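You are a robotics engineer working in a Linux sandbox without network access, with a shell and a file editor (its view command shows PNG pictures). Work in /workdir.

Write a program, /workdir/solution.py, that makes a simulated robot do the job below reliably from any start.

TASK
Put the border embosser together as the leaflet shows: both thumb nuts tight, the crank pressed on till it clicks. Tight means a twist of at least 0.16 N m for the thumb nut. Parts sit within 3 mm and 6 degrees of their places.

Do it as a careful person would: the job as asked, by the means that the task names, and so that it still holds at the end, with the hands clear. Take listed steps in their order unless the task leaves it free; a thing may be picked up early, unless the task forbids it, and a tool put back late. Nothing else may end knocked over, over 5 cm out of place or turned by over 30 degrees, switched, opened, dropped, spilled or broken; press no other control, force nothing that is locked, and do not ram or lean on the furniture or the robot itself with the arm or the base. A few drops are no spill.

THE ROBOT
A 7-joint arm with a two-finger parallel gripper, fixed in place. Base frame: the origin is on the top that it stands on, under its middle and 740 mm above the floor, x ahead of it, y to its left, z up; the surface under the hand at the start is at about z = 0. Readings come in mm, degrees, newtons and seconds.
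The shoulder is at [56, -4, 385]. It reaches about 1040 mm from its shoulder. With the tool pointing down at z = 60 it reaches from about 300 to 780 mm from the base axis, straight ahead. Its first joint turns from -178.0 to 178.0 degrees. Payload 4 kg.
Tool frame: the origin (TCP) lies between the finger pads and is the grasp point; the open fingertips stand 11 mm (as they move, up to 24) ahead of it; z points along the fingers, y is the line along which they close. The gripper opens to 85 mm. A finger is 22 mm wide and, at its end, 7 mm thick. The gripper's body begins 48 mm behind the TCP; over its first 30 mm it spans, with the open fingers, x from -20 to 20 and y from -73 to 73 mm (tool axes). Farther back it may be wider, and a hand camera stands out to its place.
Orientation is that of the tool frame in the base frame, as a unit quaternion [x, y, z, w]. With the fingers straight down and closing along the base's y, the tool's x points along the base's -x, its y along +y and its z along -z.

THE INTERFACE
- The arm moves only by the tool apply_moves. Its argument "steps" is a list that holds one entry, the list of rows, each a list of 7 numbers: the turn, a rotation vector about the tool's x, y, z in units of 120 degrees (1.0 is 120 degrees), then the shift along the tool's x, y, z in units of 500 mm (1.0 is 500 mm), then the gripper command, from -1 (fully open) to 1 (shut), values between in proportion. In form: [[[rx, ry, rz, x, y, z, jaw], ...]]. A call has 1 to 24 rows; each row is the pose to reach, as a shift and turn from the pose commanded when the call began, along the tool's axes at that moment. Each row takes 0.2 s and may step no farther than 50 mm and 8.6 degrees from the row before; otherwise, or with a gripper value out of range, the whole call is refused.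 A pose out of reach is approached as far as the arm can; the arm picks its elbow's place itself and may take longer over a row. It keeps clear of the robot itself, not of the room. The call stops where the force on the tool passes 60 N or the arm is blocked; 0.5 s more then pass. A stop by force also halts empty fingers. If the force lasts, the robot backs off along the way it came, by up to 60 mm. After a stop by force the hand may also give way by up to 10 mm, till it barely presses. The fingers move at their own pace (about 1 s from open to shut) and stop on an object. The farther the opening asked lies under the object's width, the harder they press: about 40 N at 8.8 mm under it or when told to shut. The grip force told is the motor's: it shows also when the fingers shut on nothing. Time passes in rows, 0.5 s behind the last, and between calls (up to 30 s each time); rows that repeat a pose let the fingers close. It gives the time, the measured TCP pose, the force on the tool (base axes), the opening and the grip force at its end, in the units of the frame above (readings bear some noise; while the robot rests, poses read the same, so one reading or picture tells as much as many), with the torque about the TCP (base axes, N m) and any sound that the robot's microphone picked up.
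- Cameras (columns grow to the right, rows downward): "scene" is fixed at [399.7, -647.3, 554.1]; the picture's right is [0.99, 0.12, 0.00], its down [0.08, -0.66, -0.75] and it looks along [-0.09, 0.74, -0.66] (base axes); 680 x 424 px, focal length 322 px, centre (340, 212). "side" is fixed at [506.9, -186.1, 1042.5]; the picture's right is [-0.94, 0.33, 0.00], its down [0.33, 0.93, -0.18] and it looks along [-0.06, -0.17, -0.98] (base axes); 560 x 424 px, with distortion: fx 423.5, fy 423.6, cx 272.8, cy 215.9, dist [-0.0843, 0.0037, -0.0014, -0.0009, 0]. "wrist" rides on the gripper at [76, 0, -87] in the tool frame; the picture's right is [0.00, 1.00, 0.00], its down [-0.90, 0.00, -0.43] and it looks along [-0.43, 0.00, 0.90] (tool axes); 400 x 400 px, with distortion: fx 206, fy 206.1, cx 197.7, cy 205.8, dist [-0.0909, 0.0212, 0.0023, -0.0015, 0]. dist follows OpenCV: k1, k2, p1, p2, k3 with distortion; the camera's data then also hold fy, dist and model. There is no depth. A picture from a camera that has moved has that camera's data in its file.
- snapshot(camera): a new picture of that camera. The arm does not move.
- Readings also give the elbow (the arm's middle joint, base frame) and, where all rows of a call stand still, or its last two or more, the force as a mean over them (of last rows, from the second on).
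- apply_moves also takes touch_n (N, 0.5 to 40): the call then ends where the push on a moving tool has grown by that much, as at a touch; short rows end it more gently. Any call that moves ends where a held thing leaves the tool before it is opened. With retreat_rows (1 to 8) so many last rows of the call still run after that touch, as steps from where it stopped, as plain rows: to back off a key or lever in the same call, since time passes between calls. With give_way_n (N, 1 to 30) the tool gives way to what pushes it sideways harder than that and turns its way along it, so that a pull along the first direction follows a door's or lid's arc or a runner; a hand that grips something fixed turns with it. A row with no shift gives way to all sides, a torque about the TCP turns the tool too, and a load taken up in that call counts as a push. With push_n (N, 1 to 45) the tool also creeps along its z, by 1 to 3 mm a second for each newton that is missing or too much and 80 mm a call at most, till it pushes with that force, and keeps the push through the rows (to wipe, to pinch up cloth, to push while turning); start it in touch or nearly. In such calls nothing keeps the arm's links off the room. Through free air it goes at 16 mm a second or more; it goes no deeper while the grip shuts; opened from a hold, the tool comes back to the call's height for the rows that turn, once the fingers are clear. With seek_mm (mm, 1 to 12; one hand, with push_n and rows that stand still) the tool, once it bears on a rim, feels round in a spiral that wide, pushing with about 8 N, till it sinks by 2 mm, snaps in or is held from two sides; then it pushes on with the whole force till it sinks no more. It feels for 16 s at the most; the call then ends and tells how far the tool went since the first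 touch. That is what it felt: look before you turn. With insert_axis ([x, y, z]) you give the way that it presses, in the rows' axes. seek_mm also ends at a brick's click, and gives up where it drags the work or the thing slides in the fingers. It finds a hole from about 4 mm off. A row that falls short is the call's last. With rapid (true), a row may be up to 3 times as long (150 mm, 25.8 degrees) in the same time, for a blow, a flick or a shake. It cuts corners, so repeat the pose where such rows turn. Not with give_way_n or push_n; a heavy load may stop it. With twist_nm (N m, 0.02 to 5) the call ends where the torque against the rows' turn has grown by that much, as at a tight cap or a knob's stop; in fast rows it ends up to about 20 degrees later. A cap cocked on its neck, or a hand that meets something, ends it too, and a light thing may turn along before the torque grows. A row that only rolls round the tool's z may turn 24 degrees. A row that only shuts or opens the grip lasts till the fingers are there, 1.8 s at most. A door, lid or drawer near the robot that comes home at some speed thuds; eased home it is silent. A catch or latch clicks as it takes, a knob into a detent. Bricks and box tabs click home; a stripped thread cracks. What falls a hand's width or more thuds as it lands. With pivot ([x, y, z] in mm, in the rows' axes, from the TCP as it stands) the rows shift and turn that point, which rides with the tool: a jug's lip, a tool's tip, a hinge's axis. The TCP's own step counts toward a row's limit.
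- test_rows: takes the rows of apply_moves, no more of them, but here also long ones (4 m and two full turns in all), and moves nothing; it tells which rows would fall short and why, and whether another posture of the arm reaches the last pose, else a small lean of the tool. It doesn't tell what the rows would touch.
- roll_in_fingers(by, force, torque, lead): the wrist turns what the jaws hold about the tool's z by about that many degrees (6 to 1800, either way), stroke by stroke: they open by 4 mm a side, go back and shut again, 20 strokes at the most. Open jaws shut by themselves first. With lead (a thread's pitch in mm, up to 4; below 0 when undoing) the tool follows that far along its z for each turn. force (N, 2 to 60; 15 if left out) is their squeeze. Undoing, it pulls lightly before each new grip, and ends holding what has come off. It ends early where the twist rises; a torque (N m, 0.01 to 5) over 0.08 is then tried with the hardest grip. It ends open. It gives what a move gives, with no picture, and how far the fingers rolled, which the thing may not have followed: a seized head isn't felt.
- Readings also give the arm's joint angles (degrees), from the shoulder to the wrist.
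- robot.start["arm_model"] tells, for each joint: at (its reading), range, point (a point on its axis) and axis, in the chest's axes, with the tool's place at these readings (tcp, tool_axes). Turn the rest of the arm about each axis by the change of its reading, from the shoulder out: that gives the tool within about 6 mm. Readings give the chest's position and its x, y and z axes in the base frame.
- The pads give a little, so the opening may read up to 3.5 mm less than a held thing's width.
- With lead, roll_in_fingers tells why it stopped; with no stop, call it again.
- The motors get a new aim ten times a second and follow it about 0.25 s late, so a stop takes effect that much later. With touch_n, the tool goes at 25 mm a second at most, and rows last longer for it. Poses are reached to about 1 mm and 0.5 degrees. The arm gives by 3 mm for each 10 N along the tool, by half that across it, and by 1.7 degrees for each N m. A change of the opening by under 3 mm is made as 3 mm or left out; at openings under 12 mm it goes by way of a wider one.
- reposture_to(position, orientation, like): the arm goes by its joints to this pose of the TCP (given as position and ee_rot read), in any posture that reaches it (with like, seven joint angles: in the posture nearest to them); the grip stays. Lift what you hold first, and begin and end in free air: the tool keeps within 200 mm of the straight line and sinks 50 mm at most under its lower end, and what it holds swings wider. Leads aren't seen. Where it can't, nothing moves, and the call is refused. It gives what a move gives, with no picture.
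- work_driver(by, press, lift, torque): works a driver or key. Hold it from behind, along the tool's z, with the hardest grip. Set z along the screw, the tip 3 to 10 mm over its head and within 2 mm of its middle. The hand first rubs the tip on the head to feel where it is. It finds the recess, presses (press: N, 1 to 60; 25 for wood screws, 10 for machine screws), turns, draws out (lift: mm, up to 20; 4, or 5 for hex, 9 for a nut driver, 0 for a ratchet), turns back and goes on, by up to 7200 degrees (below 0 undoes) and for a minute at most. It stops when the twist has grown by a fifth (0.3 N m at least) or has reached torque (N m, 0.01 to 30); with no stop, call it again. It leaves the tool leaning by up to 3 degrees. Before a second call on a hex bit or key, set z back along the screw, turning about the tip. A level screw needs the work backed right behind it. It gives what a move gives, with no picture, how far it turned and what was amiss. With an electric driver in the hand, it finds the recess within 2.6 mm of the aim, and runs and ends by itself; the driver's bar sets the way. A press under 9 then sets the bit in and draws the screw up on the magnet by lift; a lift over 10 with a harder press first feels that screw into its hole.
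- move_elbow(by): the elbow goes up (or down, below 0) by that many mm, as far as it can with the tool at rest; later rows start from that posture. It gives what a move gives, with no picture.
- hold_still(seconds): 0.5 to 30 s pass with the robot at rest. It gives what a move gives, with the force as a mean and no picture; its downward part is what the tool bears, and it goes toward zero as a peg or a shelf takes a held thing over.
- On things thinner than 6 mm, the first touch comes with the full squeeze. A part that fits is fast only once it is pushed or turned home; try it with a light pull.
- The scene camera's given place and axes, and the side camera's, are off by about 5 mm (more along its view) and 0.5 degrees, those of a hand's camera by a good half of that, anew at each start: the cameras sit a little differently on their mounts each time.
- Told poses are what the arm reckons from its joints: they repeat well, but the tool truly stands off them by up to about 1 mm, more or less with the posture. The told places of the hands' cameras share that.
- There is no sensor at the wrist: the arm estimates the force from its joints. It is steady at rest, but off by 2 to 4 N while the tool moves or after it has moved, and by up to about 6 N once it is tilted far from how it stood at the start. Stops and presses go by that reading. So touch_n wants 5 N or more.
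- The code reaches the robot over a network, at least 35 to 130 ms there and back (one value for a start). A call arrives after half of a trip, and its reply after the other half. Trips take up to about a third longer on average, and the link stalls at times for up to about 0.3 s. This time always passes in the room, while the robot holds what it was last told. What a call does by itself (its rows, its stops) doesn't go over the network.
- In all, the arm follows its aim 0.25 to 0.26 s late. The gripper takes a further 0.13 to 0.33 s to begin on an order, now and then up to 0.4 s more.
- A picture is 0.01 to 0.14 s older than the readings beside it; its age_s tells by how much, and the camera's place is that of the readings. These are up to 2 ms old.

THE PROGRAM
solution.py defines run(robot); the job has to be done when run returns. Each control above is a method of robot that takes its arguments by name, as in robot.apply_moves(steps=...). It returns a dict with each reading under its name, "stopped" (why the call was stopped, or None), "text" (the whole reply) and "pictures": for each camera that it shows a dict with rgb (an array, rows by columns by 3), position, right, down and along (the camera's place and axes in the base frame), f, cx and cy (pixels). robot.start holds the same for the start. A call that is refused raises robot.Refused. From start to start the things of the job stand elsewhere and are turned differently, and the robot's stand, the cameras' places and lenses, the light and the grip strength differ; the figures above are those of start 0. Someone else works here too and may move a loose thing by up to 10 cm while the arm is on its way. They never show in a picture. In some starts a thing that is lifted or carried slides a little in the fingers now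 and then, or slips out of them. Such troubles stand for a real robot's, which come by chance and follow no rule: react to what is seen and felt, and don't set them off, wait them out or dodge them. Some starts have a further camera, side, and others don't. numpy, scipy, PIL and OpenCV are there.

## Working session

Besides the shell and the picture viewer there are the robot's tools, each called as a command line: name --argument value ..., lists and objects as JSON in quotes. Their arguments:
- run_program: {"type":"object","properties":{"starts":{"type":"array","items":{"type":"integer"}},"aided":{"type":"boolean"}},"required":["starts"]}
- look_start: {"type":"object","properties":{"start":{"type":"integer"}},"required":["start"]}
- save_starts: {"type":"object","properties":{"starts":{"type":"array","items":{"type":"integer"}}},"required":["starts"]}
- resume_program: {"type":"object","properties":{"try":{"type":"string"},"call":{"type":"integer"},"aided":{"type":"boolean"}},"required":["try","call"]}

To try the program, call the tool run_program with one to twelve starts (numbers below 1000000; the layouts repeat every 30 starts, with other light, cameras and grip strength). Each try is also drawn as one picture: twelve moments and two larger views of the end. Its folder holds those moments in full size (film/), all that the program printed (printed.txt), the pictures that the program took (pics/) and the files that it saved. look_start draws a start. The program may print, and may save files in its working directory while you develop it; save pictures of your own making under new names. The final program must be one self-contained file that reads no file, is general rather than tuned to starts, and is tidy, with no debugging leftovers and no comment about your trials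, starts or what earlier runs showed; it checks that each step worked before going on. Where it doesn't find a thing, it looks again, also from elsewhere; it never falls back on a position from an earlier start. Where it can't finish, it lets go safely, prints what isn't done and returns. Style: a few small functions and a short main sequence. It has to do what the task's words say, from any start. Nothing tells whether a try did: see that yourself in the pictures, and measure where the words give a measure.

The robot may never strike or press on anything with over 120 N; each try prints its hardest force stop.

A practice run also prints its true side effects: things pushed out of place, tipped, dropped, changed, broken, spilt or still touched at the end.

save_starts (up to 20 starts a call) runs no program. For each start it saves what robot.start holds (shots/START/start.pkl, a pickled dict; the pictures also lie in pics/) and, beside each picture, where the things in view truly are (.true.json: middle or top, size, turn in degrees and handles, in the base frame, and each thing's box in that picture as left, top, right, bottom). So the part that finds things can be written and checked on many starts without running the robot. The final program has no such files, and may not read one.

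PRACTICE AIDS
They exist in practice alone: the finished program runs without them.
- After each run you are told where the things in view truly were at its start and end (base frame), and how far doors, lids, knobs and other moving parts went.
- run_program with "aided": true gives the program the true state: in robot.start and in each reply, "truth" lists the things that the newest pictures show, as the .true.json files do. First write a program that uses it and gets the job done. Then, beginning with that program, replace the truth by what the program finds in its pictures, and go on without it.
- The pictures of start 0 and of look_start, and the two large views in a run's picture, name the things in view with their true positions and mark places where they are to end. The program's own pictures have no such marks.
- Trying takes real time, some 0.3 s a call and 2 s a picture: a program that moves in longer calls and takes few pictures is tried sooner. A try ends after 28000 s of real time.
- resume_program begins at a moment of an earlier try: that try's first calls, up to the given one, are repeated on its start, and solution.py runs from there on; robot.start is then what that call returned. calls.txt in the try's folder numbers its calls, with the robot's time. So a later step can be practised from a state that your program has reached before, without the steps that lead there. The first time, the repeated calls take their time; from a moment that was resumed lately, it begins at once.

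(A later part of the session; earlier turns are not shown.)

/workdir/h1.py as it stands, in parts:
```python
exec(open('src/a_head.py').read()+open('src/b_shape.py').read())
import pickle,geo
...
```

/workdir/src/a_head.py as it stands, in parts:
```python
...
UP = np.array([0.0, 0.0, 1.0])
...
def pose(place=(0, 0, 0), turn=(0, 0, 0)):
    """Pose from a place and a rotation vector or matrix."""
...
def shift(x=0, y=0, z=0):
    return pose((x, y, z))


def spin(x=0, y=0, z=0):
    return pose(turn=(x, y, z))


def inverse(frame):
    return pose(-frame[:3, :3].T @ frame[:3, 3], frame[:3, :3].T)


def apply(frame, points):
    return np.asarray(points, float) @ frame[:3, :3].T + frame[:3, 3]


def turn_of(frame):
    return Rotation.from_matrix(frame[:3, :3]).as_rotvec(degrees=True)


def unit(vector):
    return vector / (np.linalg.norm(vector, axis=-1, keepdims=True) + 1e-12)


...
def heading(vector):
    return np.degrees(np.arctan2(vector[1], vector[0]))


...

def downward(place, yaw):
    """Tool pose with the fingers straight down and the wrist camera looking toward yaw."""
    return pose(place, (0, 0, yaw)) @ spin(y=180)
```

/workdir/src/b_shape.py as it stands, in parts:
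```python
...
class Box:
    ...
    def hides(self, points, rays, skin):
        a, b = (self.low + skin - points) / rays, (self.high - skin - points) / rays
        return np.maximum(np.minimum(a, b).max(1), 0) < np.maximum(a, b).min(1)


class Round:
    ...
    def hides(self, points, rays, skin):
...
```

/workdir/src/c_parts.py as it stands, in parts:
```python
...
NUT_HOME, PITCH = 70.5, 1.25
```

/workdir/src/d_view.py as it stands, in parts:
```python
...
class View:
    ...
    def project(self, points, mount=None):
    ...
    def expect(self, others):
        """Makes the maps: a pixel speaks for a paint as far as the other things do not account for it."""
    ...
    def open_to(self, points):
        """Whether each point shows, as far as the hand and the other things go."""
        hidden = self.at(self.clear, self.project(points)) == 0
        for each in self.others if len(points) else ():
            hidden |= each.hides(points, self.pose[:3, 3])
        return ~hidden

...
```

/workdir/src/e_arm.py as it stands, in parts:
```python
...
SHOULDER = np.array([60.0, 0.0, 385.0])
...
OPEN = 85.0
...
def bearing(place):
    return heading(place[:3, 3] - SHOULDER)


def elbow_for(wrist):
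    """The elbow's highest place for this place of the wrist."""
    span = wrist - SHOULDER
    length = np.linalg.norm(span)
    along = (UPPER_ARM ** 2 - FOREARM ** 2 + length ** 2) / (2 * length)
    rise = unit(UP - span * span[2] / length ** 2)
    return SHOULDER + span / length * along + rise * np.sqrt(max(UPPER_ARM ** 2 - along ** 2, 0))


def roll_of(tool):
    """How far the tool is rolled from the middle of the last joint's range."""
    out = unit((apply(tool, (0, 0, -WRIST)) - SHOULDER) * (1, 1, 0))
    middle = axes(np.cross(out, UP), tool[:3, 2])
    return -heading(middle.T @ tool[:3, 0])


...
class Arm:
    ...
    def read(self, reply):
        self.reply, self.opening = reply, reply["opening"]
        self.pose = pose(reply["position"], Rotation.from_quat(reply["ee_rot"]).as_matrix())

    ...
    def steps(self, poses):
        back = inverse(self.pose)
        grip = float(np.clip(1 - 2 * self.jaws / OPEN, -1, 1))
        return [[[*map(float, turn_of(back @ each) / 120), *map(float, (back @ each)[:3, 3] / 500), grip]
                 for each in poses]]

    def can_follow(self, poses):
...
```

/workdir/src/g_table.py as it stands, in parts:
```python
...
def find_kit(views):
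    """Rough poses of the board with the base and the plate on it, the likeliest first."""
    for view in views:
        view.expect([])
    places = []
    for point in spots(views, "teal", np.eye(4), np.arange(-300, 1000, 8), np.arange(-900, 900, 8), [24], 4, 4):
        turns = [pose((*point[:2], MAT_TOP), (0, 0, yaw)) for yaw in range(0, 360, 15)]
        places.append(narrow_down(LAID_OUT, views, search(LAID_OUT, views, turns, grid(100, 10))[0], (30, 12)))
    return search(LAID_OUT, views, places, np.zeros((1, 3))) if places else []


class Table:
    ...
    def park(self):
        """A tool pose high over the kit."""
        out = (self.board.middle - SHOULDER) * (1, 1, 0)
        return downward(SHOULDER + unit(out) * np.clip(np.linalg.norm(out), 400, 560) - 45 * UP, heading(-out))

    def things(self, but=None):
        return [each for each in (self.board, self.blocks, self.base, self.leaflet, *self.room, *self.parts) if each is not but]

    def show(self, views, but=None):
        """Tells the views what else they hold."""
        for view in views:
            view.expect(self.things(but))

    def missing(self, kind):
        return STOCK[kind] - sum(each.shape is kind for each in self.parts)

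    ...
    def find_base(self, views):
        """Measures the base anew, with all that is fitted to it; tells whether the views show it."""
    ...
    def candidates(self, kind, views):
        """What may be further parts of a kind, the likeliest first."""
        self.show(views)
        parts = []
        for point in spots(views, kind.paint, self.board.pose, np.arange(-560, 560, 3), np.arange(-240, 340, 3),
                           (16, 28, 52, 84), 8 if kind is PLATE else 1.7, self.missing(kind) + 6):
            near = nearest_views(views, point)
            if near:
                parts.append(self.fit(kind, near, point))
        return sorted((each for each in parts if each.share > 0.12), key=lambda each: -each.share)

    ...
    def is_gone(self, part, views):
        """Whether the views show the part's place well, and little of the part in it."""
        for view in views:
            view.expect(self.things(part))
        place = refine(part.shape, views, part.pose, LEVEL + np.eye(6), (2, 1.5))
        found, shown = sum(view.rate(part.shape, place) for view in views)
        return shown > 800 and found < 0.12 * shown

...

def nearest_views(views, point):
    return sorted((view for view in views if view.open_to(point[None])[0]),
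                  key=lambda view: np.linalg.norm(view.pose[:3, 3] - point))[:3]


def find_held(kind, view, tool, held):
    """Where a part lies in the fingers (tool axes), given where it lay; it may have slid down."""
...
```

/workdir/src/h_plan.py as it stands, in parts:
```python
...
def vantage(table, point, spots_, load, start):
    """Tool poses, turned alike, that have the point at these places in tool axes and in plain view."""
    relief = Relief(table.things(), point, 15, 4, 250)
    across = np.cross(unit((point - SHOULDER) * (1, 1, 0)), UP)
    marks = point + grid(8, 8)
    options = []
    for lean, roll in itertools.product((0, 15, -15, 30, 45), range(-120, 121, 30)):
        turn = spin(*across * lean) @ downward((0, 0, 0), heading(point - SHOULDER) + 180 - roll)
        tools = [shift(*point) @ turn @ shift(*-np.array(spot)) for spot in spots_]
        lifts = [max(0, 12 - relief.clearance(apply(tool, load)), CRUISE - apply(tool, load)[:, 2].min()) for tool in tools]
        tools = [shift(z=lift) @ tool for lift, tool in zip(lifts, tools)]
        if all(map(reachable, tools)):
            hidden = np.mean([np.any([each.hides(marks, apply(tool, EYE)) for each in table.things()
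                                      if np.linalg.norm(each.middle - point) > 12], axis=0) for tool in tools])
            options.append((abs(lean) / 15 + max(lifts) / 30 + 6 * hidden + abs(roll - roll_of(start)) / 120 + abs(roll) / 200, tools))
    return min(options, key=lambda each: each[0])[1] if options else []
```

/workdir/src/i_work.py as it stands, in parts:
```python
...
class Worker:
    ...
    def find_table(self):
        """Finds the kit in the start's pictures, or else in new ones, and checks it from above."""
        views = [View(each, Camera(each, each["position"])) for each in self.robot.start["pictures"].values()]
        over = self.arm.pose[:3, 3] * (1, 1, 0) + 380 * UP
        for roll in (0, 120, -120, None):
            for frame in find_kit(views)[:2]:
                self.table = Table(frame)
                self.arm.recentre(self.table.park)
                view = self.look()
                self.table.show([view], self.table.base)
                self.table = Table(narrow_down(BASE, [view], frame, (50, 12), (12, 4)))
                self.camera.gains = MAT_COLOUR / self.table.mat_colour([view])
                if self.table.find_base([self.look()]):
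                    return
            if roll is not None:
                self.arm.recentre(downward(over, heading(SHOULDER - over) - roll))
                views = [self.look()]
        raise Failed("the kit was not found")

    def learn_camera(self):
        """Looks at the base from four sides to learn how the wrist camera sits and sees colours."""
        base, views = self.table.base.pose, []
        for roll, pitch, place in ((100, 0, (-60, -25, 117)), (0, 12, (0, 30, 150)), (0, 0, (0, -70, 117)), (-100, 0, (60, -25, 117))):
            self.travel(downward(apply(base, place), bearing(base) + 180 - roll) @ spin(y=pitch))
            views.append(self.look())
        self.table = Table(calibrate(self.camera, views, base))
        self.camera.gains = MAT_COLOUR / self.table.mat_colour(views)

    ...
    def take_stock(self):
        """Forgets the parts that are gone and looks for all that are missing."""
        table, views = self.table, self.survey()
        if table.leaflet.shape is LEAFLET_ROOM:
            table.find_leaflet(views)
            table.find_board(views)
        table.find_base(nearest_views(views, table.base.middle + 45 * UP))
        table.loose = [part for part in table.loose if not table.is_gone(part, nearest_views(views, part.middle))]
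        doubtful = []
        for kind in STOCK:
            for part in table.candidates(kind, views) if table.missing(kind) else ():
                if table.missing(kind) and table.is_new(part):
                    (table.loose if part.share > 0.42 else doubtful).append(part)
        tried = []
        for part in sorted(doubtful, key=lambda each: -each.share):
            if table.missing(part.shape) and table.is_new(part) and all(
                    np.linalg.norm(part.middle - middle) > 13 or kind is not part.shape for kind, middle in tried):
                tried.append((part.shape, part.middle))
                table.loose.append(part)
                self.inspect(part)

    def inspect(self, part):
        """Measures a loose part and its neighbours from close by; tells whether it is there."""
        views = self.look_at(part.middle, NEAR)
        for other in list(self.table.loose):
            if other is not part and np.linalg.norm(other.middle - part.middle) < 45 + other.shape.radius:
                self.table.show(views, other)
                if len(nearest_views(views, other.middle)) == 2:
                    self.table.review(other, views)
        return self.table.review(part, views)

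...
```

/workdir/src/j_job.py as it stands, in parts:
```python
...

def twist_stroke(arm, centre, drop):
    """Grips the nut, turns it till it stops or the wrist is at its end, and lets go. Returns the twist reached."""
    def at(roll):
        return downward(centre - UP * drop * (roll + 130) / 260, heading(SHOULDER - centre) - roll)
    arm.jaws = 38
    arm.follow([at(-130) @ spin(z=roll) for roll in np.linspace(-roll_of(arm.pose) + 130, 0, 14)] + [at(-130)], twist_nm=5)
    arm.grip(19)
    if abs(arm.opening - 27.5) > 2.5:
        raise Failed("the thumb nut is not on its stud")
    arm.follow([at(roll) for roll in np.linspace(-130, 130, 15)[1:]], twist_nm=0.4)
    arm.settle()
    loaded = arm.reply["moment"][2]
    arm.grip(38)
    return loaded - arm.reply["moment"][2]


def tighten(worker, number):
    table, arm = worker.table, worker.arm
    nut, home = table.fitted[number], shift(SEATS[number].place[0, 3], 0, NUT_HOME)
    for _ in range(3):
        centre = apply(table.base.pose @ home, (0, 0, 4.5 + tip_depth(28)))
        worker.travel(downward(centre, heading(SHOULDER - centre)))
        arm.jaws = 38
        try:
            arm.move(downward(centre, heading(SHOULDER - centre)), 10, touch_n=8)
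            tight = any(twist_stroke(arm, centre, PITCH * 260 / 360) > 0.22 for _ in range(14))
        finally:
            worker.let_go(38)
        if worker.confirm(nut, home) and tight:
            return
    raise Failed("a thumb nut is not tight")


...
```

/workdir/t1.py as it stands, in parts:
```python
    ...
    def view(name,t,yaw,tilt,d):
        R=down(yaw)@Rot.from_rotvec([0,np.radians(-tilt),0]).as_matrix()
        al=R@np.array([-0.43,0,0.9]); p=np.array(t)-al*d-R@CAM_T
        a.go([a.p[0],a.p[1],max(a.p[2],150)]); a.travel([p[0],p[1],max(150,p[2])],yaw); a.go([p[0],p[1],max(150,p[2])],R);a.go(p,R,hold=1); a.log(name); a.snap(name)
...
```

View /workdir/v/a.png

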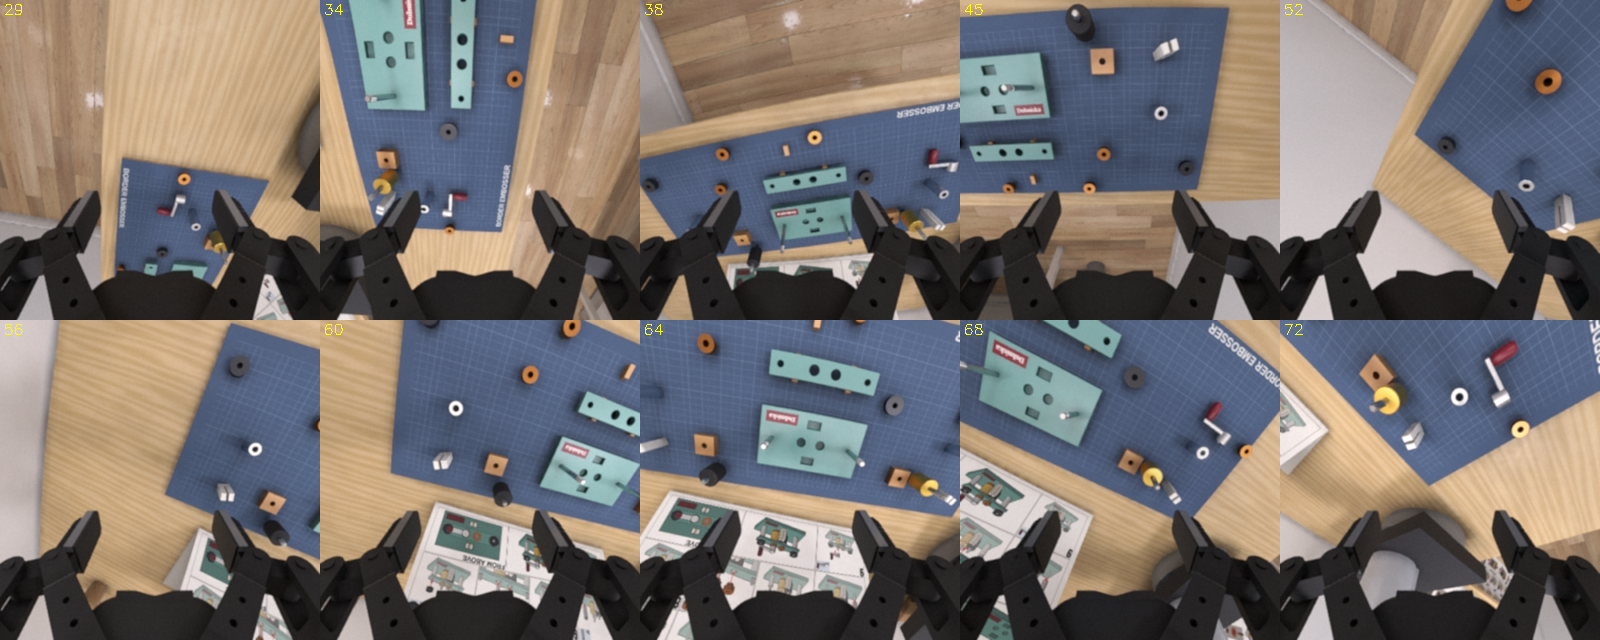

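```bash
cd /workdir && python3 - <<'E'
import re
def sub(p,*pairs):
    s=open(p).read()
    for a,b in zip(pairs[::2],pairs[1::2]):
        assert a in s,(p,a); s=s.replace(a,b)
    open(p,'w').write(s)
open('ed.py','w').write('''def sub(p,*pairs):
    s=open(p).read()
    for a,b in zip(pairs[::2],pairs[1::2]):
        assert a in s,(p,a); s=s.replace(a,b)
    open(p,'w').write(s)
''')
sub('src/a_head.py','''def downward(place, yaw):
    """Tool pose with the fingers straight down and the wrist camera looking toward yaw."""
    return pose(place, (0, 0, yaw)) @ spin(y=180)


''','')
sub('src/e_arm.py','def elbow_for','''def downward(point, roll=0.0):
    """Tool pose with the fingers straight down and the last joint at about this angle."""
    return pose(point, (0, 0, heading(SHOULDER - point) + roll)) @ spin(y=180)


def elbow_for''',
'''        back = inverse(self.pose)
        grip = float(np.clip(1 - 2 * self.jaws / OPEN, -1, 1))
        return [[[*map(float, turn_of(back @ each) / 120), *map(float, (back @ each)[:3, 3] / 500), grip]
                 for each in poses]]
''','''        """Rows for these poses; their turns run on past half a circle."""
        rows, turn = [], np.zeros(3)
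        for each in inverse(self.pose) @ np.array(poses):
            short = turn_of(each)
            turn = min(short, short - 360 * unit(short), key=lambda option: np.linalg.norm(option - turn))
            rows.append(np.r_[turn / 120, each[:3, 3] / 500, np.clip(1 - 2 * self.jaws / OPEN, -1, 1)].tolist())
        return [rows]
''')
sub('src/h_plan.py','downward((0, 0, 0), heading(point - SHOULDER) + 180 - roll)','shift(*-point) @ downward(point, roll)')
sub('src/g_table.py',' - 45 * UP, heading(-out))',' - 45 * UP)',
'''def nearest_views(views, point):
    return sorted((view for view in views if view.open_to(point[None])[0]),
                  key=lambda view: np.linalg.norm(view.pose[:3, 3] - point))[:3]


''','',
'''    def missing(self, kind):''','''    def nearest_views(self, views, point, but=None):
        """Up to three views that show the point, the nearest first."""
        showing = [view for view in views if view.at(view.clear, view.project(point))
                   and not any(each.hides(point[None], view.pose[:3, 3])[0] for each in self.things(but))]
        return sorted(showing, key=lambda view: np.linalg.norm(view.pose[:3, 3] - point))[:3]

    def missing(self, kind):''',
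'near = nearest_views(views, point)','near = self.nearest_views(views, point)',
'''        for view in views:
            view.expect(self.things(part))
        place''','''        views = self.nearest_views(views, part.middle, part)
        if not views:
            return False
        self.show(views, part)
        place''')
sub('src/i_work.py','downward(over, heading(SHOULDER - over) - roll)','downward(over, roll)',
'((100, 0, (-60, -25, 117)), (0, 12, (0, 30, 150)), (0, 0, (0, -70, 117)), (-100, 0, (60, -25, 117)))','((-100, 0, (-60, -25, 117)), (0, 12, (0, 0, 150)), (0, 0, (0, -70, 117)), (100, 0, (60, -25, 117)))',
'downward(apply(base, place), bearing(base) + 180 - roll)','downward(apply(base, place), roll)',
'table.find_base(nearest_views(views, table.base.middle + 45 * UP))','table.find_base(table.nearest_views(views, table.base.middle, table.base) or views)',
'table.is_gone(part, nearest_views(views, part.middle))','table.is_gone(part, views)',
'''                self.table.show(views, other)
                if len(nearest_views(views, other.middle)) == 2:
''','''                if len(self.table.nearest_views(views, other.middle, other)) == 2:
''')
sub('src/j_job.py','''        return downward(centre - UP * drop * (roll + 130) / 260, heading(SHOULDER - centre) - roll)
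''','''        return downward(centre - UP * PITCH * (130 - roll) / 360, roll)
''','[at(-130) @ spin(z=roll) for roll in np.linspace(-roll_of(arm.pose) + 130, 0, 14)] + [at(-130)]','[downward(centre, roll) for roll in np.linspace(roll_of(arm.pose), 130, 14)] + [at(130)]',
'np.linspace(-130, 130, 15)','np.linspace(130, -130, 15)','twist_stroke(arm, centre, drop)','twist_stroke(arm, centre)','twist_stroke(arm, centre, PITCH * 260 / 360)','twist_stroke(arm, centre)','downward(centre, heading(SHOULDER - centre))','downward(centre)')
E
./build.sh src/[a-w]_*.py hooks.py && python3 -c "import solution"
```

```text
(no output)
```

run_program --starts '[0,22]' --aided true

```text
start 0: the program ran to its end; ended at 1290 s after 1069 calls; force stops 0; side effects: none; picture: runs/018_start0/film.png
truly, at the start (base frame, mm): bronze bush middle [141.0, -310.0, 16.0], turned -147.0 degrees; bronze bush middle [607.0, -410.0, 16.0], turned -167.0 degrees; bronze bush middle [445.0, -409.0, 16.0], turned -147.0 degrees; bronze bush middle [639.0, -341.0, 16.0], turned -96.0 degrees; brass pattern roller middle [272.0, -204.0, 51.0], turned -15.0 degrees; rubber roller middle [623.0, -160.0, 42.0], turned 50.0 degrees; strip guide middle [220.0, -190.0, 34.0], turned -20.0 degrees; spacer sleeve middle [225.0, -270.0, 31.0], turned 0.0 degrees; strip guide middle [730.0, -190.0, 34.0], turned 20.0 degrees; spacer sleeve middle [725.0, -270.0, 31.0], turned 0.0 degrees; bridge plate middle [475.0, -332.0, 22.0], turned 0.0 degrees; thumb nut middle [360.0, -312.0, 15.0], turned 50.0 degrees; thumb nut middle [789.0, -374.0, 15.0], turned 32.0 degrees; hand crank middle [208.0, -322.0, 17.0], turned -3.0 degrees; embosser base middle [475.0, -230.0, 50.0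], turned 0.0 degrees; border embosser board middle [475.0, -280.0, 13.0], turned 0.0 degrees
truly, at the end (base frame, mm): bronze bush middle [141.0, -310.0, 16.0], turned -147.0 degrees; bronze bush middle [607.0, -410.0, 16.0], turned -167.0 degrees; bronze bush middle [490.0, -230.0, 25.0], turned -131.0 degrees; bronze bush middle [459.0, -230.0, 25.0], turned -98.0 degrees; brass pattern roller middle [489.0, -230.0, 60.0], turned 16.0 degrees; rubber roller middle [460.0, -229.0, 51.0], turned 37.0 degrees; strip guide middle [475.0, -201.0, 42.0], turned 180.0 degrees; spacer sleeve middle [537.0, -230.0, 47.0], turned 30.0 degrees; strip guide middle [475.0, -259.0, 42.0], turned -1.0 degrees; spacer sleeve middle [412.0, -229.0, 47.0], turned -14.0 degrees; bridge plate middle [443.0, -180.0, 39.0], turned 79.0 degrees; thumb nut middle [360.0, -312.0, 15.0], turned 50.0 degrees; thumb nut middle [789.0, -374.0, 15.0], turned 32.0 degrees; hand crank middle [208.0, -322.0, 17.0], turned -3.0 degrees; embosser base middle [475.0, -230.0, 50.0], turned 0.0 degrees; border embosser board middle [475.0, -280.0, 13.0], turned 0.0 degrees

start 22: the program ran to its end; ended at 1161 s after 764 calls; force stops 0; side effects: none; picture: runs/018_start22/film.png
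truly, at the start (base frame, mm): bronze bush middle [641.0, -232.0, 16.0], turned 46.0 degrees; bronze bush middle [324.0, 270.0, 16.0], turned -84.0 degrees; bronze bush middle [560.0, -78.0, 16.0], turned 51.0 degrees; bronze bush middle [286.0, 299.0, 16.0], turned -81.0 degrees; brass pattern roller middle [410.0, -62.0, 51.0], turned -165.0 degrees; rubber roller middle [370.0, 74.0, 42.0], turned 140.0 degrees; strip guide middle [615.0, -205.0, 34.0], turned 115.0 degrees; spacer sleeve middle [668.0, -145.0, 31.0], turned 135.0 degrees; strip guide middle [255.0, 156.0, 34.0], turned 155.0 degrees; spacer sleeve middle [315.0, 209.0, 31.0], turned 135.0 degrees; bridge plate middle [535.0, 76.0, 22.0], turned 135.0 degrees; thumb nut middle [724.0, -65.0, 15.0], turned -81.0 degrees; thumb nut middle [604.0, 132.0, 15.0], turned -140.0 degrees; hand crank middle [655.0, 70.0, 17.0], turned 145.0 degrees
truly, at the end (base frame, mm): bronze bush middle [453.0, 14.0, 79.0], turned 55.0 degrees; bronze bush middle [474.0, -7.0, 25.0], turned -144.0 degrees; bronze bush middle [474.0, -8.0, 79.0], turned 60.0 degrees; bronze bush middle [453.0, 14.0, 25.0], turned -160.0 degrees; brass pattern roller middle [453.0, 14.0, 60.0], turned 178.0 degrees; rubber roller middle [474.0, -8.0, 51.0], turned 124.0 degrees; strip guide middle [484.0, 24.0, 42.0], turned 134.0 degrees; spacer sleeve middle [421.0, 48.0, 47.0], turned 149.0 degrees; strip guide middle [442.0, -17.0, 42.0], turned 134.0 degrees; spacer sleeve middle [507.0, -41.0, 47.0], turned 89.0 degrees; bridge plate middle [464.0, 3.0, 74.0], turned 134.0 degrees; thumb nut middle [725.0, -65.0, 15.0], turned -81.0 degrees; thumb nut middle [507.0, -41.0, 85.0], turned 61.0 degrees; hand crank middle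 [655.0, 71.0, 17.0], turned 145.0 degrees; embosser base middle [463.0, 3.0, 50.0], turned 134.0 degrees; border embosser board middle [499.0, 39.0, 13.0], turned 135.0 degrees
Not done: a thumb nut is not tight
```

```bash
cd /workdir; cut -c1-250 runs/018_start0/log.txt | head -120
```

```text
  #2 reposture_to {}  {} F [-0.7, 0.6, -0.8]
  base [ 474.6 -230.5    8. ] -0.1 mount [   1.7  -29.7 -113.4] [ 0.3 -0.   0.3] gains [1.0, 1.01, 0.96]
#22 t32 cpu3 == stock 
  #71 review NUT [ 314.2 -142.9    8.8] t9 s0.38 [err [-0.2  0.4  1.8] t0] 
  #79 review PLATE [  -0.4 -102.1   15. ] t0 s0.62 [err [-0.8 -0.7  1. ] t0] 
  #79 review NUT [-115.3  -81.7    7. ] t0 s0.42 [err [-0.8 -0.2  0. ] t0] 
  stock: BRASS [-202.9   26.    43. ] t0 s0.43; RUBBER [148.   70.2  34. ] t0 s0.52; CRANK [-267.8  -92.2    8.7] t90 s0.54; GUIDE [-255.1   40.2   26. ] t0 s0.50; GUIDE [254.3  39.9  28. ] t180 s0.46; BUSH [ 163.5 -111.9    8.1] t5 s0.47; BUSH [ 131
#79 t109 cpu28 == fill_seat 0
  #87 review BUSH [ 161.9 -110.2    8.1] t11 s0.45 [err [-2.5  0.2  0. ] t0] 
  plan seat cost 2.2 w22 tip [-2.   0.  11.5] lean 4/7 gaps 7/7
  #94 picked off [0.4 0.  0.2] op 22.0 30.5
  #100 held change [-0.   0.1  0.5] 0.1  [err [-1.4  0.3 -1.5] t11]
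  #102 apply_moves {'push_n': 12} stopped in row 3: it sank and bears again, or is held from two sides; the commanded pose i {'the tool went since the first touch': [-1.1, 0.2, -7.3]} F [-0.1, 1.7, 0.0]
  #102 lower True [-0.8  0.3 -1.3]
  #112 sits True [-0.4  0.2  0. ] s0.48  [err [ 0.3 -0.3 -0.7] t0] base 0.61
#112 t156 cpu31 == fill_seat 1
  #120 review PLATE [   0.1 -102.    14. ] t0 s0.61 [err [-0.5 -0.3  0. ] t0] 
  #120 review BUSH [ -30.6 -178.4    9.2] t8 s0.45 [err [-1.3  0.3  1.2] t0] 
  plan seat cost 0.8 w22 tip [0.  0.  9.5] lean 8/0 gaps 7/7
  #127 picked off [0.6 0.  0. ] op 22.0 31.3
  #133 held change [-0.2  0.1  0.6] -0.0  [err [-1.5  0.1  0.2] t8]
  #135 apply_moves {'push_n': 12} stopped in row 3: it sank and bears again, or is held from two sides; the commanded pose i {'the tool went since the first touch': [-0.8, -0.4, -7.3]} F [1.7, -1.1, -0.4]
  #135 lower True [-0.4 -0.  -0. ]
  #145 sits True [-0.4  0.2  0. ] s0.46  [err [-0.2 -0.6 -0.6] t0] base 0.59
#145 t198 cpu36 == fill_seat 2
  #153 review RUBBER [147.7  70.5  34. ] t0 s0.54 [err [-0.6 -0.3  0. ] t0] 
  plan seat cost 0.1 w30 tip [ 0.   0.  27.5] lean 0/0 gaps 7/7
  #160 picked off [0.5 0.  0.3] op 30.0 34.6
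  #166 held change [-0.7  0.2  0.4] -0.4  [err [-1.4  0.4 -0.6] t0]
  #168 apply_moves {'push_n': 12}  {'the tool went since the first touch': [-2.4, 1.6, 0.2]} F [3.0, -8.5, 3.8]
  #168 lower True [-1.9  1.7  0.5]
  #178 sits True [-1.   0.7  0.3] s0.45  [err [ 0.3 -0.5 -0.6] t0] base 0.60
#178 t252 cpu39 == fill_seat 3
  #186 review GUIDE [-255.1   40.2   25.9] t0 s0.50 [err [-0.4  0.1  0. ] t0] 
  #186 review BRASS [-203.2   26.    42.9] t0 s0.43 [err [-0.6 -0.2  0. ] t0] 
  plan seat cost 0.6 w30 tip [-2.   0.  27.5] lean 0/0 gaps 7/7
  #193 picked off [0.2 0.  0.1] op 30.0 33.5
  #199 held change [-0.2 -0.1 -0.8] -0.2  [err [-0.2  0.3  0.8] t0]
  #200 lower True [0.6 0.2 1.4]
  #210 sits True [0.  0.1 0.3] s0.35  [err [-1.   0.3 -0.6] t0] base 0.57
#210 t288 cpu42 == fill_seat 4
  #218 review GUIDE [-255.    39.3   25.9] t0 s0.51 [err [-0.2 -0.8  0. ] t0] 
  plan seat cost 2.4 w20 tip [-0.  -2.  27.5] lean 7/7 gaps 7/7
  #225 picked off [ 0.   0.  -0.1] op 19.9 32.1
  #232 held change [-0.2 -0.1 -0.8] -0.1  [err [-0.4  0.1  1.1] t0]
  #233 lower True [0.1 0.5 1. ]
  #243 sits True [-0.1 -0.5  0.3] s0.38  [err [-0.2 -0.2  0.1] t0] base 0.54
#243 t332 cpu46 == fill_seat 5
  #251 review GUIDE [254.3  40.4  26. ] t0 s0.44 [err [-0.9 -0.7  0. ] t0] 
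  plan seat cost 1.5 w20 tip [-0.  -4.  27.5] lean 0/0 gaps 7/7
  #259 picked off [0.2 0.  0.3] op 19.9 33.0
  #265 held change [ 0.  -0.  -0.8] 0.3  [err [0.1 0.2 0.6] t0]
  #266 lower True [ 0.4 -0.5  1.1]
  #276 sits True [0.2 0.5 0.2] s0.45  [err [-0.4 -0.6  0.1] t0] base 0.54
#276 t374 cpu49 == fill_seat 6
  #284 review SLEEVE [249.9 -39.9  23.3] t0 s0.43 [err [-0.5 -0.7  0.3] t0] 
  plan seat cost 0.7 w18 tip [-2.   0.  15.5] lean 7/7 gaps 7/7
  #291 picked off [-0.1  0.  -0.1] op 18.1 34.1
  #297 held change [ 0.  -0.  -0.5] 0.0  [err [-1.  -0.2  0.1] t0]
  #299 apply_moves {'push_n': 12} stopped in row 3: it sank and bears again, or is held from two sides; the commanded pose i {'the tool went since the first touch': [-0.2, 2.1, -0.2]} F [-0.3, 0.6, -0.2]
  #299 lower True [-0.1  2.3 -0.1]
  #309 sits True [-0.4  0.7 -0. ] s0.34  [err [-0.6 -0.7  0.3] t0] base 0.56
#309 t424 cpu52 == fill_seat 7
  #317 review CRANK [-267.   -94.5    7.9] t92 s0.55 [err [-1.4 -0.5 -1. ] t90] 
  #317 review SLEEVE [-249.6  -42.1   23.1] t0 s0.40 [err [-0.6 -0.3  0.2] t0] 
  plan seat cost 0.1 w18 tip [ 0.   0.  21.5] lean 0/0 gaps 7/7
  #324 picked off [ 0.6  0.  -0.2] op 18.1 35.3
  #330 held change [-0.2  0.2 -0.6] -0.1  [err [ 0.2 -0.5  0.4] t0]
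  #332 apply_moves {'push_n': 12}  {'the tool went since the first touch': [1.0, 0.4, -0.9]} F [-10.9, -1.5, 9.5]
  #332 lower True [ 0.4  0.4 -0.3]
  #342 sits True [0.1 0.5 0.1] s0.34  [err [-0.3 -0.7  0.3] t0] base 0.47
#342 t482 cpu56 == fill_seat 8
  #350 review PLATE [   0.8 -102.4   14. ] t0 s0.59 [err [-0.4 -0.5  0. ] t0] 
  plan seat cost 0.2 w30 tip [ 0.   0.  -0.5] lean 0/0 gaps 7/7
  #357 picked off [ 0.3  0.  -0. ] op 30.0 32.1
  #363 held change [ 0.2  0.  -0.7] 0.2  [err [0.2 0.1 1.1] t0]
  #364 lower True [0.2 0.3 0.8]
  #374 sits False [0.8 0.1 0.6] s0.20  [err [-1.5 -0.4 -0.4] t0] base 0.45
  #382 review PLATE [ 0.7  0.5 66.4] t0 s0.19 [err [-0.8  0.1 -0.5] t0] REJECTED
#382 t526 cpu61 == stock 
  stock: BUSH [ 132.9 -178.8    8.7] t8 s0.46; BUSH [-334.4  -81.1    9.9] t7 s0.45; NUT [ 315.3 -138.8    8.8] t9 s0.38; NUT [-114.9  -81.5    6.9] t0 s0.42; CRANK [-267.4  -93.3    7.8] t92 s0.55; PLATE [-1.  34.3  6.1] t7 s0.59; MISSING [] leaflet
  #430 review PLATE [-0.5 33.  10.5] t4 s0.63 [err [ -1.4  31.2 -56.4] t0] 
  no plan
  #438 review PLATE [-6.1 33.1 11.2] t5 s0.36 [err [ -6.9  31.3 -55.7] t0] 
  no plan
  #446 review PLATE [-5.7 32.8 11.6] t5 s0.24 [err [ -6.5  31.  -55.3] t0] 
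  no plan
  #454 review PLATE [-5.6 32.7 12. ] t5 s0.20 [err [ -6.4  30.9 -54.9] t0] REJECTED
#454 t608 cpu84 == stock 
  #503 review PLATE [145.6 243.4   6. ] t100 s-0.05 [err [145.4 242.2 -60.9] t0] REJECTED
  stock: BUSH [ 132.9 -180.8    8.8] t8 s0.46; BUSH [-334.   -81.5   10.1] t7 s0.45; NUT [ 315.4 -141.3    8.9] t9 s0.38; NUT [-114.5  -82.6    7. ] t0 s0.42; CRANK [-267.1  -93.9    7.9] t92 s0.55; MISSING ['bridge plate'] leaflet [ 48.8 157.7  -8.1
#503 t658 cpu90 == stock 
  #551 review PLATE [ 0.6  0.  66.5] t0 s0.19 [err [-0.7 -0.2 -0.5] t0] REJECTED
  stock: BUSH [ 131.6 -181.5    8.7] t8 s0.46; BUSH [-334.9  -79.9   10. ] t7 s0.45; NUT [ 314.3 -143.     8.9] t9 s0.38; NUT [-115.4  -82.2    7. ] t0 s0.42; CRANK [-268.   -92.7    7.9] t92 s0.55; MISSING ['bridge plate'] leaflet [ 48.8 157.7  -8.1
#551 t708 cpu97 == stock 
  #599 review PLATE [ 0.5  1.1 66.5] t0 s0.20 [err [-0.7 -0.1 -0.5] t0] REJECTED
  stock: BUSH [ 132.7 -179.7    8.7] t8 s0.46; BUSH [-334.4  -81.1   10. ] t7 s0.45; NUT [ 315.1 -140.1    8.9] t9 s0.38; NUT [-114.9  -82.     7. ] t0 s0.42; CRANK [-267.4  -93.4    7.9] t92 s0.55; MISSING ['bridge plate'] leaflet [ 48.8 157.7  -8.1
#599 t758 cpu105 == stock 
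  #647 review PLATE [132.4 250.4  -1.1] t15 s-0.05 [err [133.  249.1 -68.1] t0] REJECTED
  #655 review PLATE [-16.9   0.4  66.6] t0 s0.06 [err [-18.1   0.1  -0.5] t0] REJECTED
  stock: BUSH [ 132.6 -180.6    8.8] t8 s0.46; BUSH [-334.4  -81.7   10.1] t7 s0.45; NUT [ 315.  -141.     8.9] t9 s0.38; NUT [-114.9  -82.7    7. ] t0 s0.42; CRANK [-267.4  -94.1    8. ] t92 s0.55; MISSING ['bridge plate'] leaflet [ 48.8 157.7  -8.1
  #655 FAILED in locate: no bridge plate was found; pos [ 443.8 -184.9  177.3] op 85.1
#655 t820 cpu116 == stock 
  #704 review PLATE [134.  251.7   7.4] t96 s-0.07 [err [134.4 250.5 -59.6] t0] REJECTED
  stock: BUSH [ 132.1 -180.8    8.8] t8 s0.46; BUSH [-334.6  -81.2   10.1] t7 s0.45; NUT [ 314.6 -141.5    8.9] t9 s0.38; NUT [-115.2  -82.5    7. ] t0 s0.42; CRANK [-267.7  -93.7    8. ] t92 s0.55; MISSING ['bridge plate'] leaflet [ 48.8 157.7  -8.1
#704 t870 cpu122 == stock 
  #752 review PLATE [ 0.6 -0.9 66.6] t0 s0.19 [err [-0.9 -0.2 -0.5] t0] REJECTED
  stock: BUSH [ 132.7 -181.6    8.8] t8 s0.46; BUSH [-333.9  -82.9   10.1] t7 s0.45; NUT [ 315.  -142.     8.9] t9 s0.38; NUT [-114.6  -83.8    7. ] t0 s0.42; CRANK [-267.   -95.2    8. ] t92 s0.55; MISSING ['bridge plate'] leaflet [ 48.8 157.7  -8.1
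#752 t920 cpu130 == stock 
  stock: BUSH [ 132.4 -180.9    8.8] t8 s0.46; BUSH [-333.5  -82.9   10.1] t7 s0.45; NUT [ 314.2 -141.     8.9] t9 s0.38; NUT [-114.6  -83.5    7. ] t0 s0.42; CRANK [-266.7  -95.1    8. ] t92 s0.55; MISSING ['bridge plate'] leaflet [ 48.8 157.7  -8.1
#792 t959 cpu135 == stock 
  #840 review PLATE [ 1.  -1.3 68.7] t10 s0.20 [err [-0.5 -1.   1.7] t0] REJECTED
  #848 review PLATE [ 0.5 -1.  68.9] t9 s0.19 [err [-1.1 -0.6  1.9] t0] REJECTED
  stock: BUSH [ 131.2 -181.9    8.8] t8 s0.46; BUSH [-331.5  -81.3   10.1] t7 s0.45; NUT [ 312.1 -143.     8.9] t9 s0.38; NUT [-113.9  -83.1    7. ] t0 s0.42; CRANK [-265.1  -93.9    8. ] t92 s0.55; MISSING ['bridge plate'] leaflet [ 48.8 157.7  -8.1
  #848 FAILED in locate: no bridge plate was found; pos [ 455.3 -181.6  184.5] op 85.1
#848 t1021 cpu146 == stock 
  stock: BUSH [ 129.3 -181.8    8.7] t8 s0.46; BUSH [-325.4  -81.4   10.2] t7 s0.45; NUT [ 307.1 -142.8    8.7] t9 s0.38; NUT [-111.6  -83.     7. ] t0 s0.42; CRANK [-260.2  -93.9    8.1] t92 s0.55; MISSING ['bridge plate'] leaflet [ 48.8 157.7  -8.1
#888 t1059 cpu150 == stock 
  #936 review PLATE [-1.   0.5 67.8] t8 s0.21 [err [-0.9  0.3  0.7] t0] REJECTED
  stock: BUSH [ 121.3 -181.8    8.4] t8 s0.46; BUSH [-310.1  -80.7   10.5] t7 s0.45; NUT [ 289.8 -142.9    8.3] t9 s0.38; NUT [-107.3  -82.6    7.1] t0 s0.42; CRANK [-248.2  -93.4    8.3] t92 s0.55; MISSING ['bridge plate'] leaflet [ 48.8 157.7  -8.1
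```

```bash
cd /workdir && grep -v "picked\|plan seat" runs/018_start22/log.txt | sed 's/stopped in row [0-9]*: //; s/the tool went since the first touch/went/; s/; the commanded pose[^{]*//' | cut -c1-200 | awk 'NR<=200' | grep -v "stroke twist 0.0\|stroke twist -0.0"
```

```text
  #2 reposture_to {}  {} F [0.0, 0.4, 0.8]
  base [463.4   3.5   8. ] 135.2 mount [  -1.9  -30.4 -109.8] [-0.1  0.2 -0.3] gains [0.82, 0.83, 0.87]
#22 t32 cpu3 == stock 
  #71 review GUIDE [ 532.2 -245.3    4.9] t106 s-0.16 [err [  4.1 397.  -21. ] t0] REJECTED
  #79 review BUSH [-126.    -9.     8.2] t6 s0.47 [err [-0.5 -0.5  0.3] t0] 
  #87 review BUSH [-291.9   42.6    8.3] t0 s0.46 [err [-0.1  0.   0.4] t0] 
  #95 review BUSH [-291.8   42.4    8.3] t0 s0.46 [err [-0.1  0.2  0.4] t0] 
  #95 review GUIDE [-255.    41.5   26. ] t0 s0.47 [err [ 0.5 -0.2  0. ] t0] 
  #103 review GUIDE [255.1  39.7  26. ] t0 s0.49 [err [-0.2 -0.4  0. ] t0] 
  #111 review NUT [-233.2 -134.4    6.9] t0 s0.36 [err [-0. -0. -0.] t0] 
  #119 review BRASS [-8.7 84.8 43. ] t0 s0.45 [err [ 0.1 -0.3 -0. ] t0] 
  #127 review PLATE [  -0.7 -102.2   14.9] t0 s0.59 [err [ 1.3 -0.   1. ] t0] 
  #127 review CRANK [ -89.  -182.4    9.5] t92 s0.51 [err [0.5 0.7 0.5] t90] 
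  #127 review NUT [  -9.4 -189.2    6.9] t0 s0.42 [err [-0.2 -0.4  0. ] t0] 
  stock: RUBBER [116.   16.2  34. ] t0 s0.51; BUSH [287.3 -90.1   8.3] t0 s0.48; BUSH [334.1 -84.5   8.3] t0 s0.43; SLEEVE [250.1 -40.4  23.2] t0 s0.55; SLEEVE [-250.   -38.5   23.2] t0 s0.48; BUSH [-
#127 t157 cpu36 == fill_seat 0
  #135 review BUSH [334.1 -83.9   8.3] t0 s0.48 [err [-0.1 -0.1  0.4] t0] 
  #135 review BUSH [286.8 -89.3   8.4] t6 s0.46 [err [-0.7 -0.6  0.4] t0] 
  #148 held change [-0.1  0.2  0.4] 0.1  [err [-1.2 -0.8 -0.2] t6]
  #149 lower True [ 0.  -0.  -0.1]
  #159 sits True [-0.  -0.1  0.2] s0.48  [err [ 0.4 -0.4 -0.6] t0] base 0.60
#159 t196 cpu39 == fill_seat 1
  #167 review BUSH [333.8 -83.6   8.1] t7 s0.43 [err [-0.1 -0.8  0.2] t0] 
  #180 held change [-0.3  0.2  0.2] 0.0  [err [-1.2  0.6 -0.6] t7]
  #182 apply_moves {'push_n': 12} it sank and bears again, or is held from two sides{'went': [-0.9, 0.1, -7.3]} F [0.3, 0.6, 2.5]
  #182 lower True [-0.7  0.5 -0.4]
  #192 sits True [-0.6  0.1  0.1] s0.50  [err [ 0.7  0.4 -0.7] t0] base 0.60
#192 t241 cpu43 == fill_seat 2
  #200 review RUBBER [116.1  16.1  34. ] t0 s0.53 [err [-0.1  0.2  0. ] t0] 
  #213 held change [-0.6  0.1  0.5] -0.5  [err [-0.9 -0.1 -1.2] t1]
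  #214 lower True [0.3 0.1 0. ]
  #224 sits True [0.  0.1 0.1] s0.45  [err [-0.6 -0.3 -0.7] t0] base 0.60
#224 t277 cpu46 == fill_seat 3
  #232 review BRASS [-8.6 84.  43.1] t0 s0.44 [err [ 0.4 -0.1 -0. ] t0] 
  #245 held change [-0.8 -0.2  0.3] -0.6  [err [-0.1  0.9 -0.1] t1]
  #246 lower True [-0.6  0.5  0.7]
  #256 sits True [-0.2  0.   0.6] s0.37  [err [ 0.8  0.2 -0.6] t0] base 0.59
#256 t311 cpu49 == fill_seat 4
  #264 review GUIDE [255.4  39.5  26. ] t0 s0.49 [err [-0.3 -0.4  0. ] t0] 
  #277 held change [-0.2  0.1 -0.5] 0.1  [err [ 0.5 -0.6  0.6] t0]
  #278 lower True [-0.6 -0.3  0.5]
  #288 sits True [-0.5 -0.4 -0. ] s0.35  [err [ 1. -0. -0.] t0] base 0.58
#288 t353 cpu53 == fill_seat 5
  #296 review BUSH [-290.3   42.4   10.4] t15 s0.45 [err [-1.9  0.5  2.3] t0] 
  #296 review GUIDE [-255.    40.3   26.1] t0 s0.44 [err [ 0.6 -0.   0. ] t0] 
  #309 held change [-0.3  0.  -0.4] 0.0  [err [-0.4 -0.3  0.3] t0]
  #310 lower True [-0.3 -0.1  0.5]
  #320 sits True [-0.1  0.3  0.2] s0.33  [err [-0.   0.3 -0. ] t0] base 0.55
#320 t392 cpu56 == fill_seat 6
  #328 review SLEEVE [249.9 -40.7  23.3] t0 s0.50 [err [-0.3 -0.6  0.3] t0] 
  #341 held change [-0.2  0.  -0.3] 0.0  [err [ 0.1 -0.1  0.1] t0]
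  #342 lower True [-0.   0.3  0.4]
  #352 sits True [-0.1  0.2  0.3] s0.34  [err [ 0.4 -0.1  0.2] t0] base 0.52
#352 t431 cpu60 == fill_seat 7
  #360 review SLEEVE [-250.1  -39.    23.3] t0 s0.47 [err [0.4 0.1 0.3] t0] 
  #373 held change [-0.   0.2 -0.2] 0.0  [err [ 0.5 -0.2  0.5] t0]
  #374 lower True [-0.  -0.5  0. ]
  #384 sits True [ 0.3 -0.1  0.5] s0.35  [err [-0.4  0.3  0.2] t0] base 0.51
#384 t470 cpu63 == fill_seat 8
  #392 review PLATE [   0.1 -101.7   14.1] t0 s0.56 [err [ 0.2 -0.2  0. ] t0] 
  #405 held change [ 0.1  0.1 -0.5] -0.1  [err [-0.1  0.   0.1] t0]
  #407 apply_moves {'push_n': 12} it sank and bears again, or is held from two sides{'went': [0.8, -0.4, -4.7]} F [0.7, 0.0, 0.9]
  #407 lower True [1.2 0.1 0.1]
  #417 sits True [-0.4  0.5 -0.2] s0.25  [err [-0.2 -0.5 -0.6] t0] base 0.45
#417 t520 cpu66 == fill_seat 9
  #425 review BUSH [-124.9  -10.     8.4] t6 s0.46 [err [-0.7  0.5  0.4] t0] 
  #438 held change [-0.3  0.1 -0. ] 0.2  [err [-0.7 -0.1 -0.3] t6]
  #440 apply_moves {'push_n': 12} it sank and bears again, or is held from two sides{'went': [-1.6, 0.5, -7.4]} F [-0.2, 1.0, 2.1]
  #440 lower True [-0.9  0.8  0.4]
  #450 sits True [-0.4  0.4  0.5] s0.44  [err [ 0.8 -0.3 -0.2] t0] base 0.49
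#450 t559 cpu69 == fill_seat 10
  #458 review BUSH [-290.3   42.7    7.7] t6 s0.45 [err [-1.2  0.5 -0.3] t0] 
  #471 held change [-0.5  0.1 -0.3] 0.2  [err [-1.1  0.4 -0.6] t6]
  #473 apply_moves {'push_n': 12}  {'went': [-1.8, -0.5, -0.8]} F [12.6, 1.1, 6.6]
  #473 lower True [-2.4 -0.7 -0.9]
  #483 sits True [-0.8 -0.3 -0. ] s0.46  [err [ 1.2  0.3 -0.2] t0] base 0.49
#483 t616 cpu73 == fill_seat 11
  #491 review CRANK [ -88.5 -182.4    9.6] t93 s0.48 [err [0.4 0.4 0.5] t90] 
  #491 review NUT [  -8.7 -189.5    7.1] t0 s0.47 [err [-0.2 -0.3  0. ] t0] 
  #504 held change [-0.6  0.1  0.1] 0.1  [err [-0.7  0.6 -0.2] t1]
  #505 lower True [-0.8 -0.2 -0.7]
  #515 sits True [-0.9 -0.1 -0.5] s0.36  [err [ 1.  -0.3  0.6] t0] base 0.46
#515 t652 cpu76 == tighten 11
  #533 stroke twist -0.12 roll -130
  #563 stroke twist 0.15 roll -130
  #566 apply_moves {'twist_nm': 0.4} the torque grew by the amount asked{} F [0.2, -0.1, 0.9]
  #571 apply_moves {'twist_nm': 0.4} the torque grew by the amount asked{} F [1.0, 0.5, 0.0]
  #576 apply_moves {'twist_nm': 0.4} the torque grew by the amount asked{} F [0.3, 0.0, 2.1]
  #578 stroke twist -0.15 roll 97
  #583 stroke twist 0.16 roll -129
  #586 apply_moves {'twist_nm': 0.4} the torque grew by the amount asked{} F [-0.2, 1.4, 0.4]
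  #598 sits True [-0.3 -0.6 -0. ] s0.36  [err [-0.   0.1  0.4] t0] base 0.40
  #609 apply_moves {'twist_nm': 0.4} the torque grew by the amount asked{} F [0.6, 0.1, 1.1]
  #616 stroke twist -0.10 roll -130
  #621 stroke twist 0.19 roll -130
  #624 apply_moves {'twist_nm': 0.4} the torque grew by the amount asked{} F [0.6, -0.3, 2.5]
  #626 stroke twist -0.20 roll 118
  #629 apply_moves {'twist_nm': 0.4} the torque grew by the amount asked{} F [0.2, 0.0, 1.0]
  #634 apply_moves {'twist_nm': 0.4} the torque grew by the amount asked{} F [0.3, 0.7, 0.6]
  #636 stroke twist -0.13 roll 120
  #639 apply_moves {'twist_nm': 0.4} the torque grew by the amount asked{} F [0.3, 0.9, 1.2]
  #641 stroke twist -0.10 roll 97
  #644 apply_moves {'twist_nm': 0.4} the torque grew by the amount asked{} F [-1.2, 0.9, 0.7]
  #646 stroke twist -0.14 roll 112
  #649 apply_moves {'twist_nm': 0.4} the torque grew by the amount asked{} F [0.5, 2.2, 0.6]
  #656 stroke twist 0.16 roll -130
  #661 stroke twist 0.10 roll -130
  #669 apply_moves {'twist_nm': 0.4} the torque grew by the amount asked{} F [1.1, 0.9, 0.7]
  #671 stroke twist -0.14 roll 122
  #681 GONE PLATE [ 0.   0.  66.5] t1 s0.25 [err [-0.4  0.5  0.4] t0]
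  #681 sits True [ 0.3 -0.4  0.4] s0.23  [err [0.5 0.6 0.4] t0] base 0.45
  #687 apply_moves {'twist_nm': 0.4} the torque grew by the amount asked{} F [-0.1, -1.8, 3.0]
  #694 stroke twist 0.16 roll -130
  #709 stroke twist 0.10 roll -130
  #717 apply_moves {'twist_nm': 0.4} the torque grew by the amount asked{} F [0.0, 2.4, 0.6]
  #719 stroke twist -0.15 roll 81
  #722 apply_moves {'twist_nm': 0.4} the torque grew by the amount asked{} F [0.3, -0.4, 0.7]
  #724 stroke twist -0.10 roll 97
  #727 apply_moves {'twist_nm': 0.4} the torque grew by the amount asked{} F [-1.4, -0.5, 0.2]
  #732 apply_moves {'twist_nm': 0.4} the torque grew by the amount asked{} F [1.6, 0.5, 1.4]
  #734 stroke twist -0.18 roll 122
  #742 apply_moves {'twist_nm': 0.4} the torque grew by the amount asked{} F [0.4, 0.0, 1.5]
  #747 apply_moves {'twist_nm': 0.4} the torque grew by the amount asked{} F [1.3, 0.7, 1.0]
  #764 GONE RUBBER [-15.3  -0.2  42.3] t3 s0.45 [err [ 0.2 -0.3 -0.7] t0]
  #764 GONE BRASS [15.3  0.2 51.3] t3 s0.37 [err [-0.2 -0.4 -0.7] t0]
  #764 sits True [ 0.   0.9 -0.4] s0.42  [err [-0.  -0.6  0.4] t0] base 0.55
  #764 FAILED in tighten: a thumb nut is not tight; pos [459.1 -30.7 195.8] op 85.2
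Not done: a thumb nut is not tight
#764 t1161 cpu80 end
```

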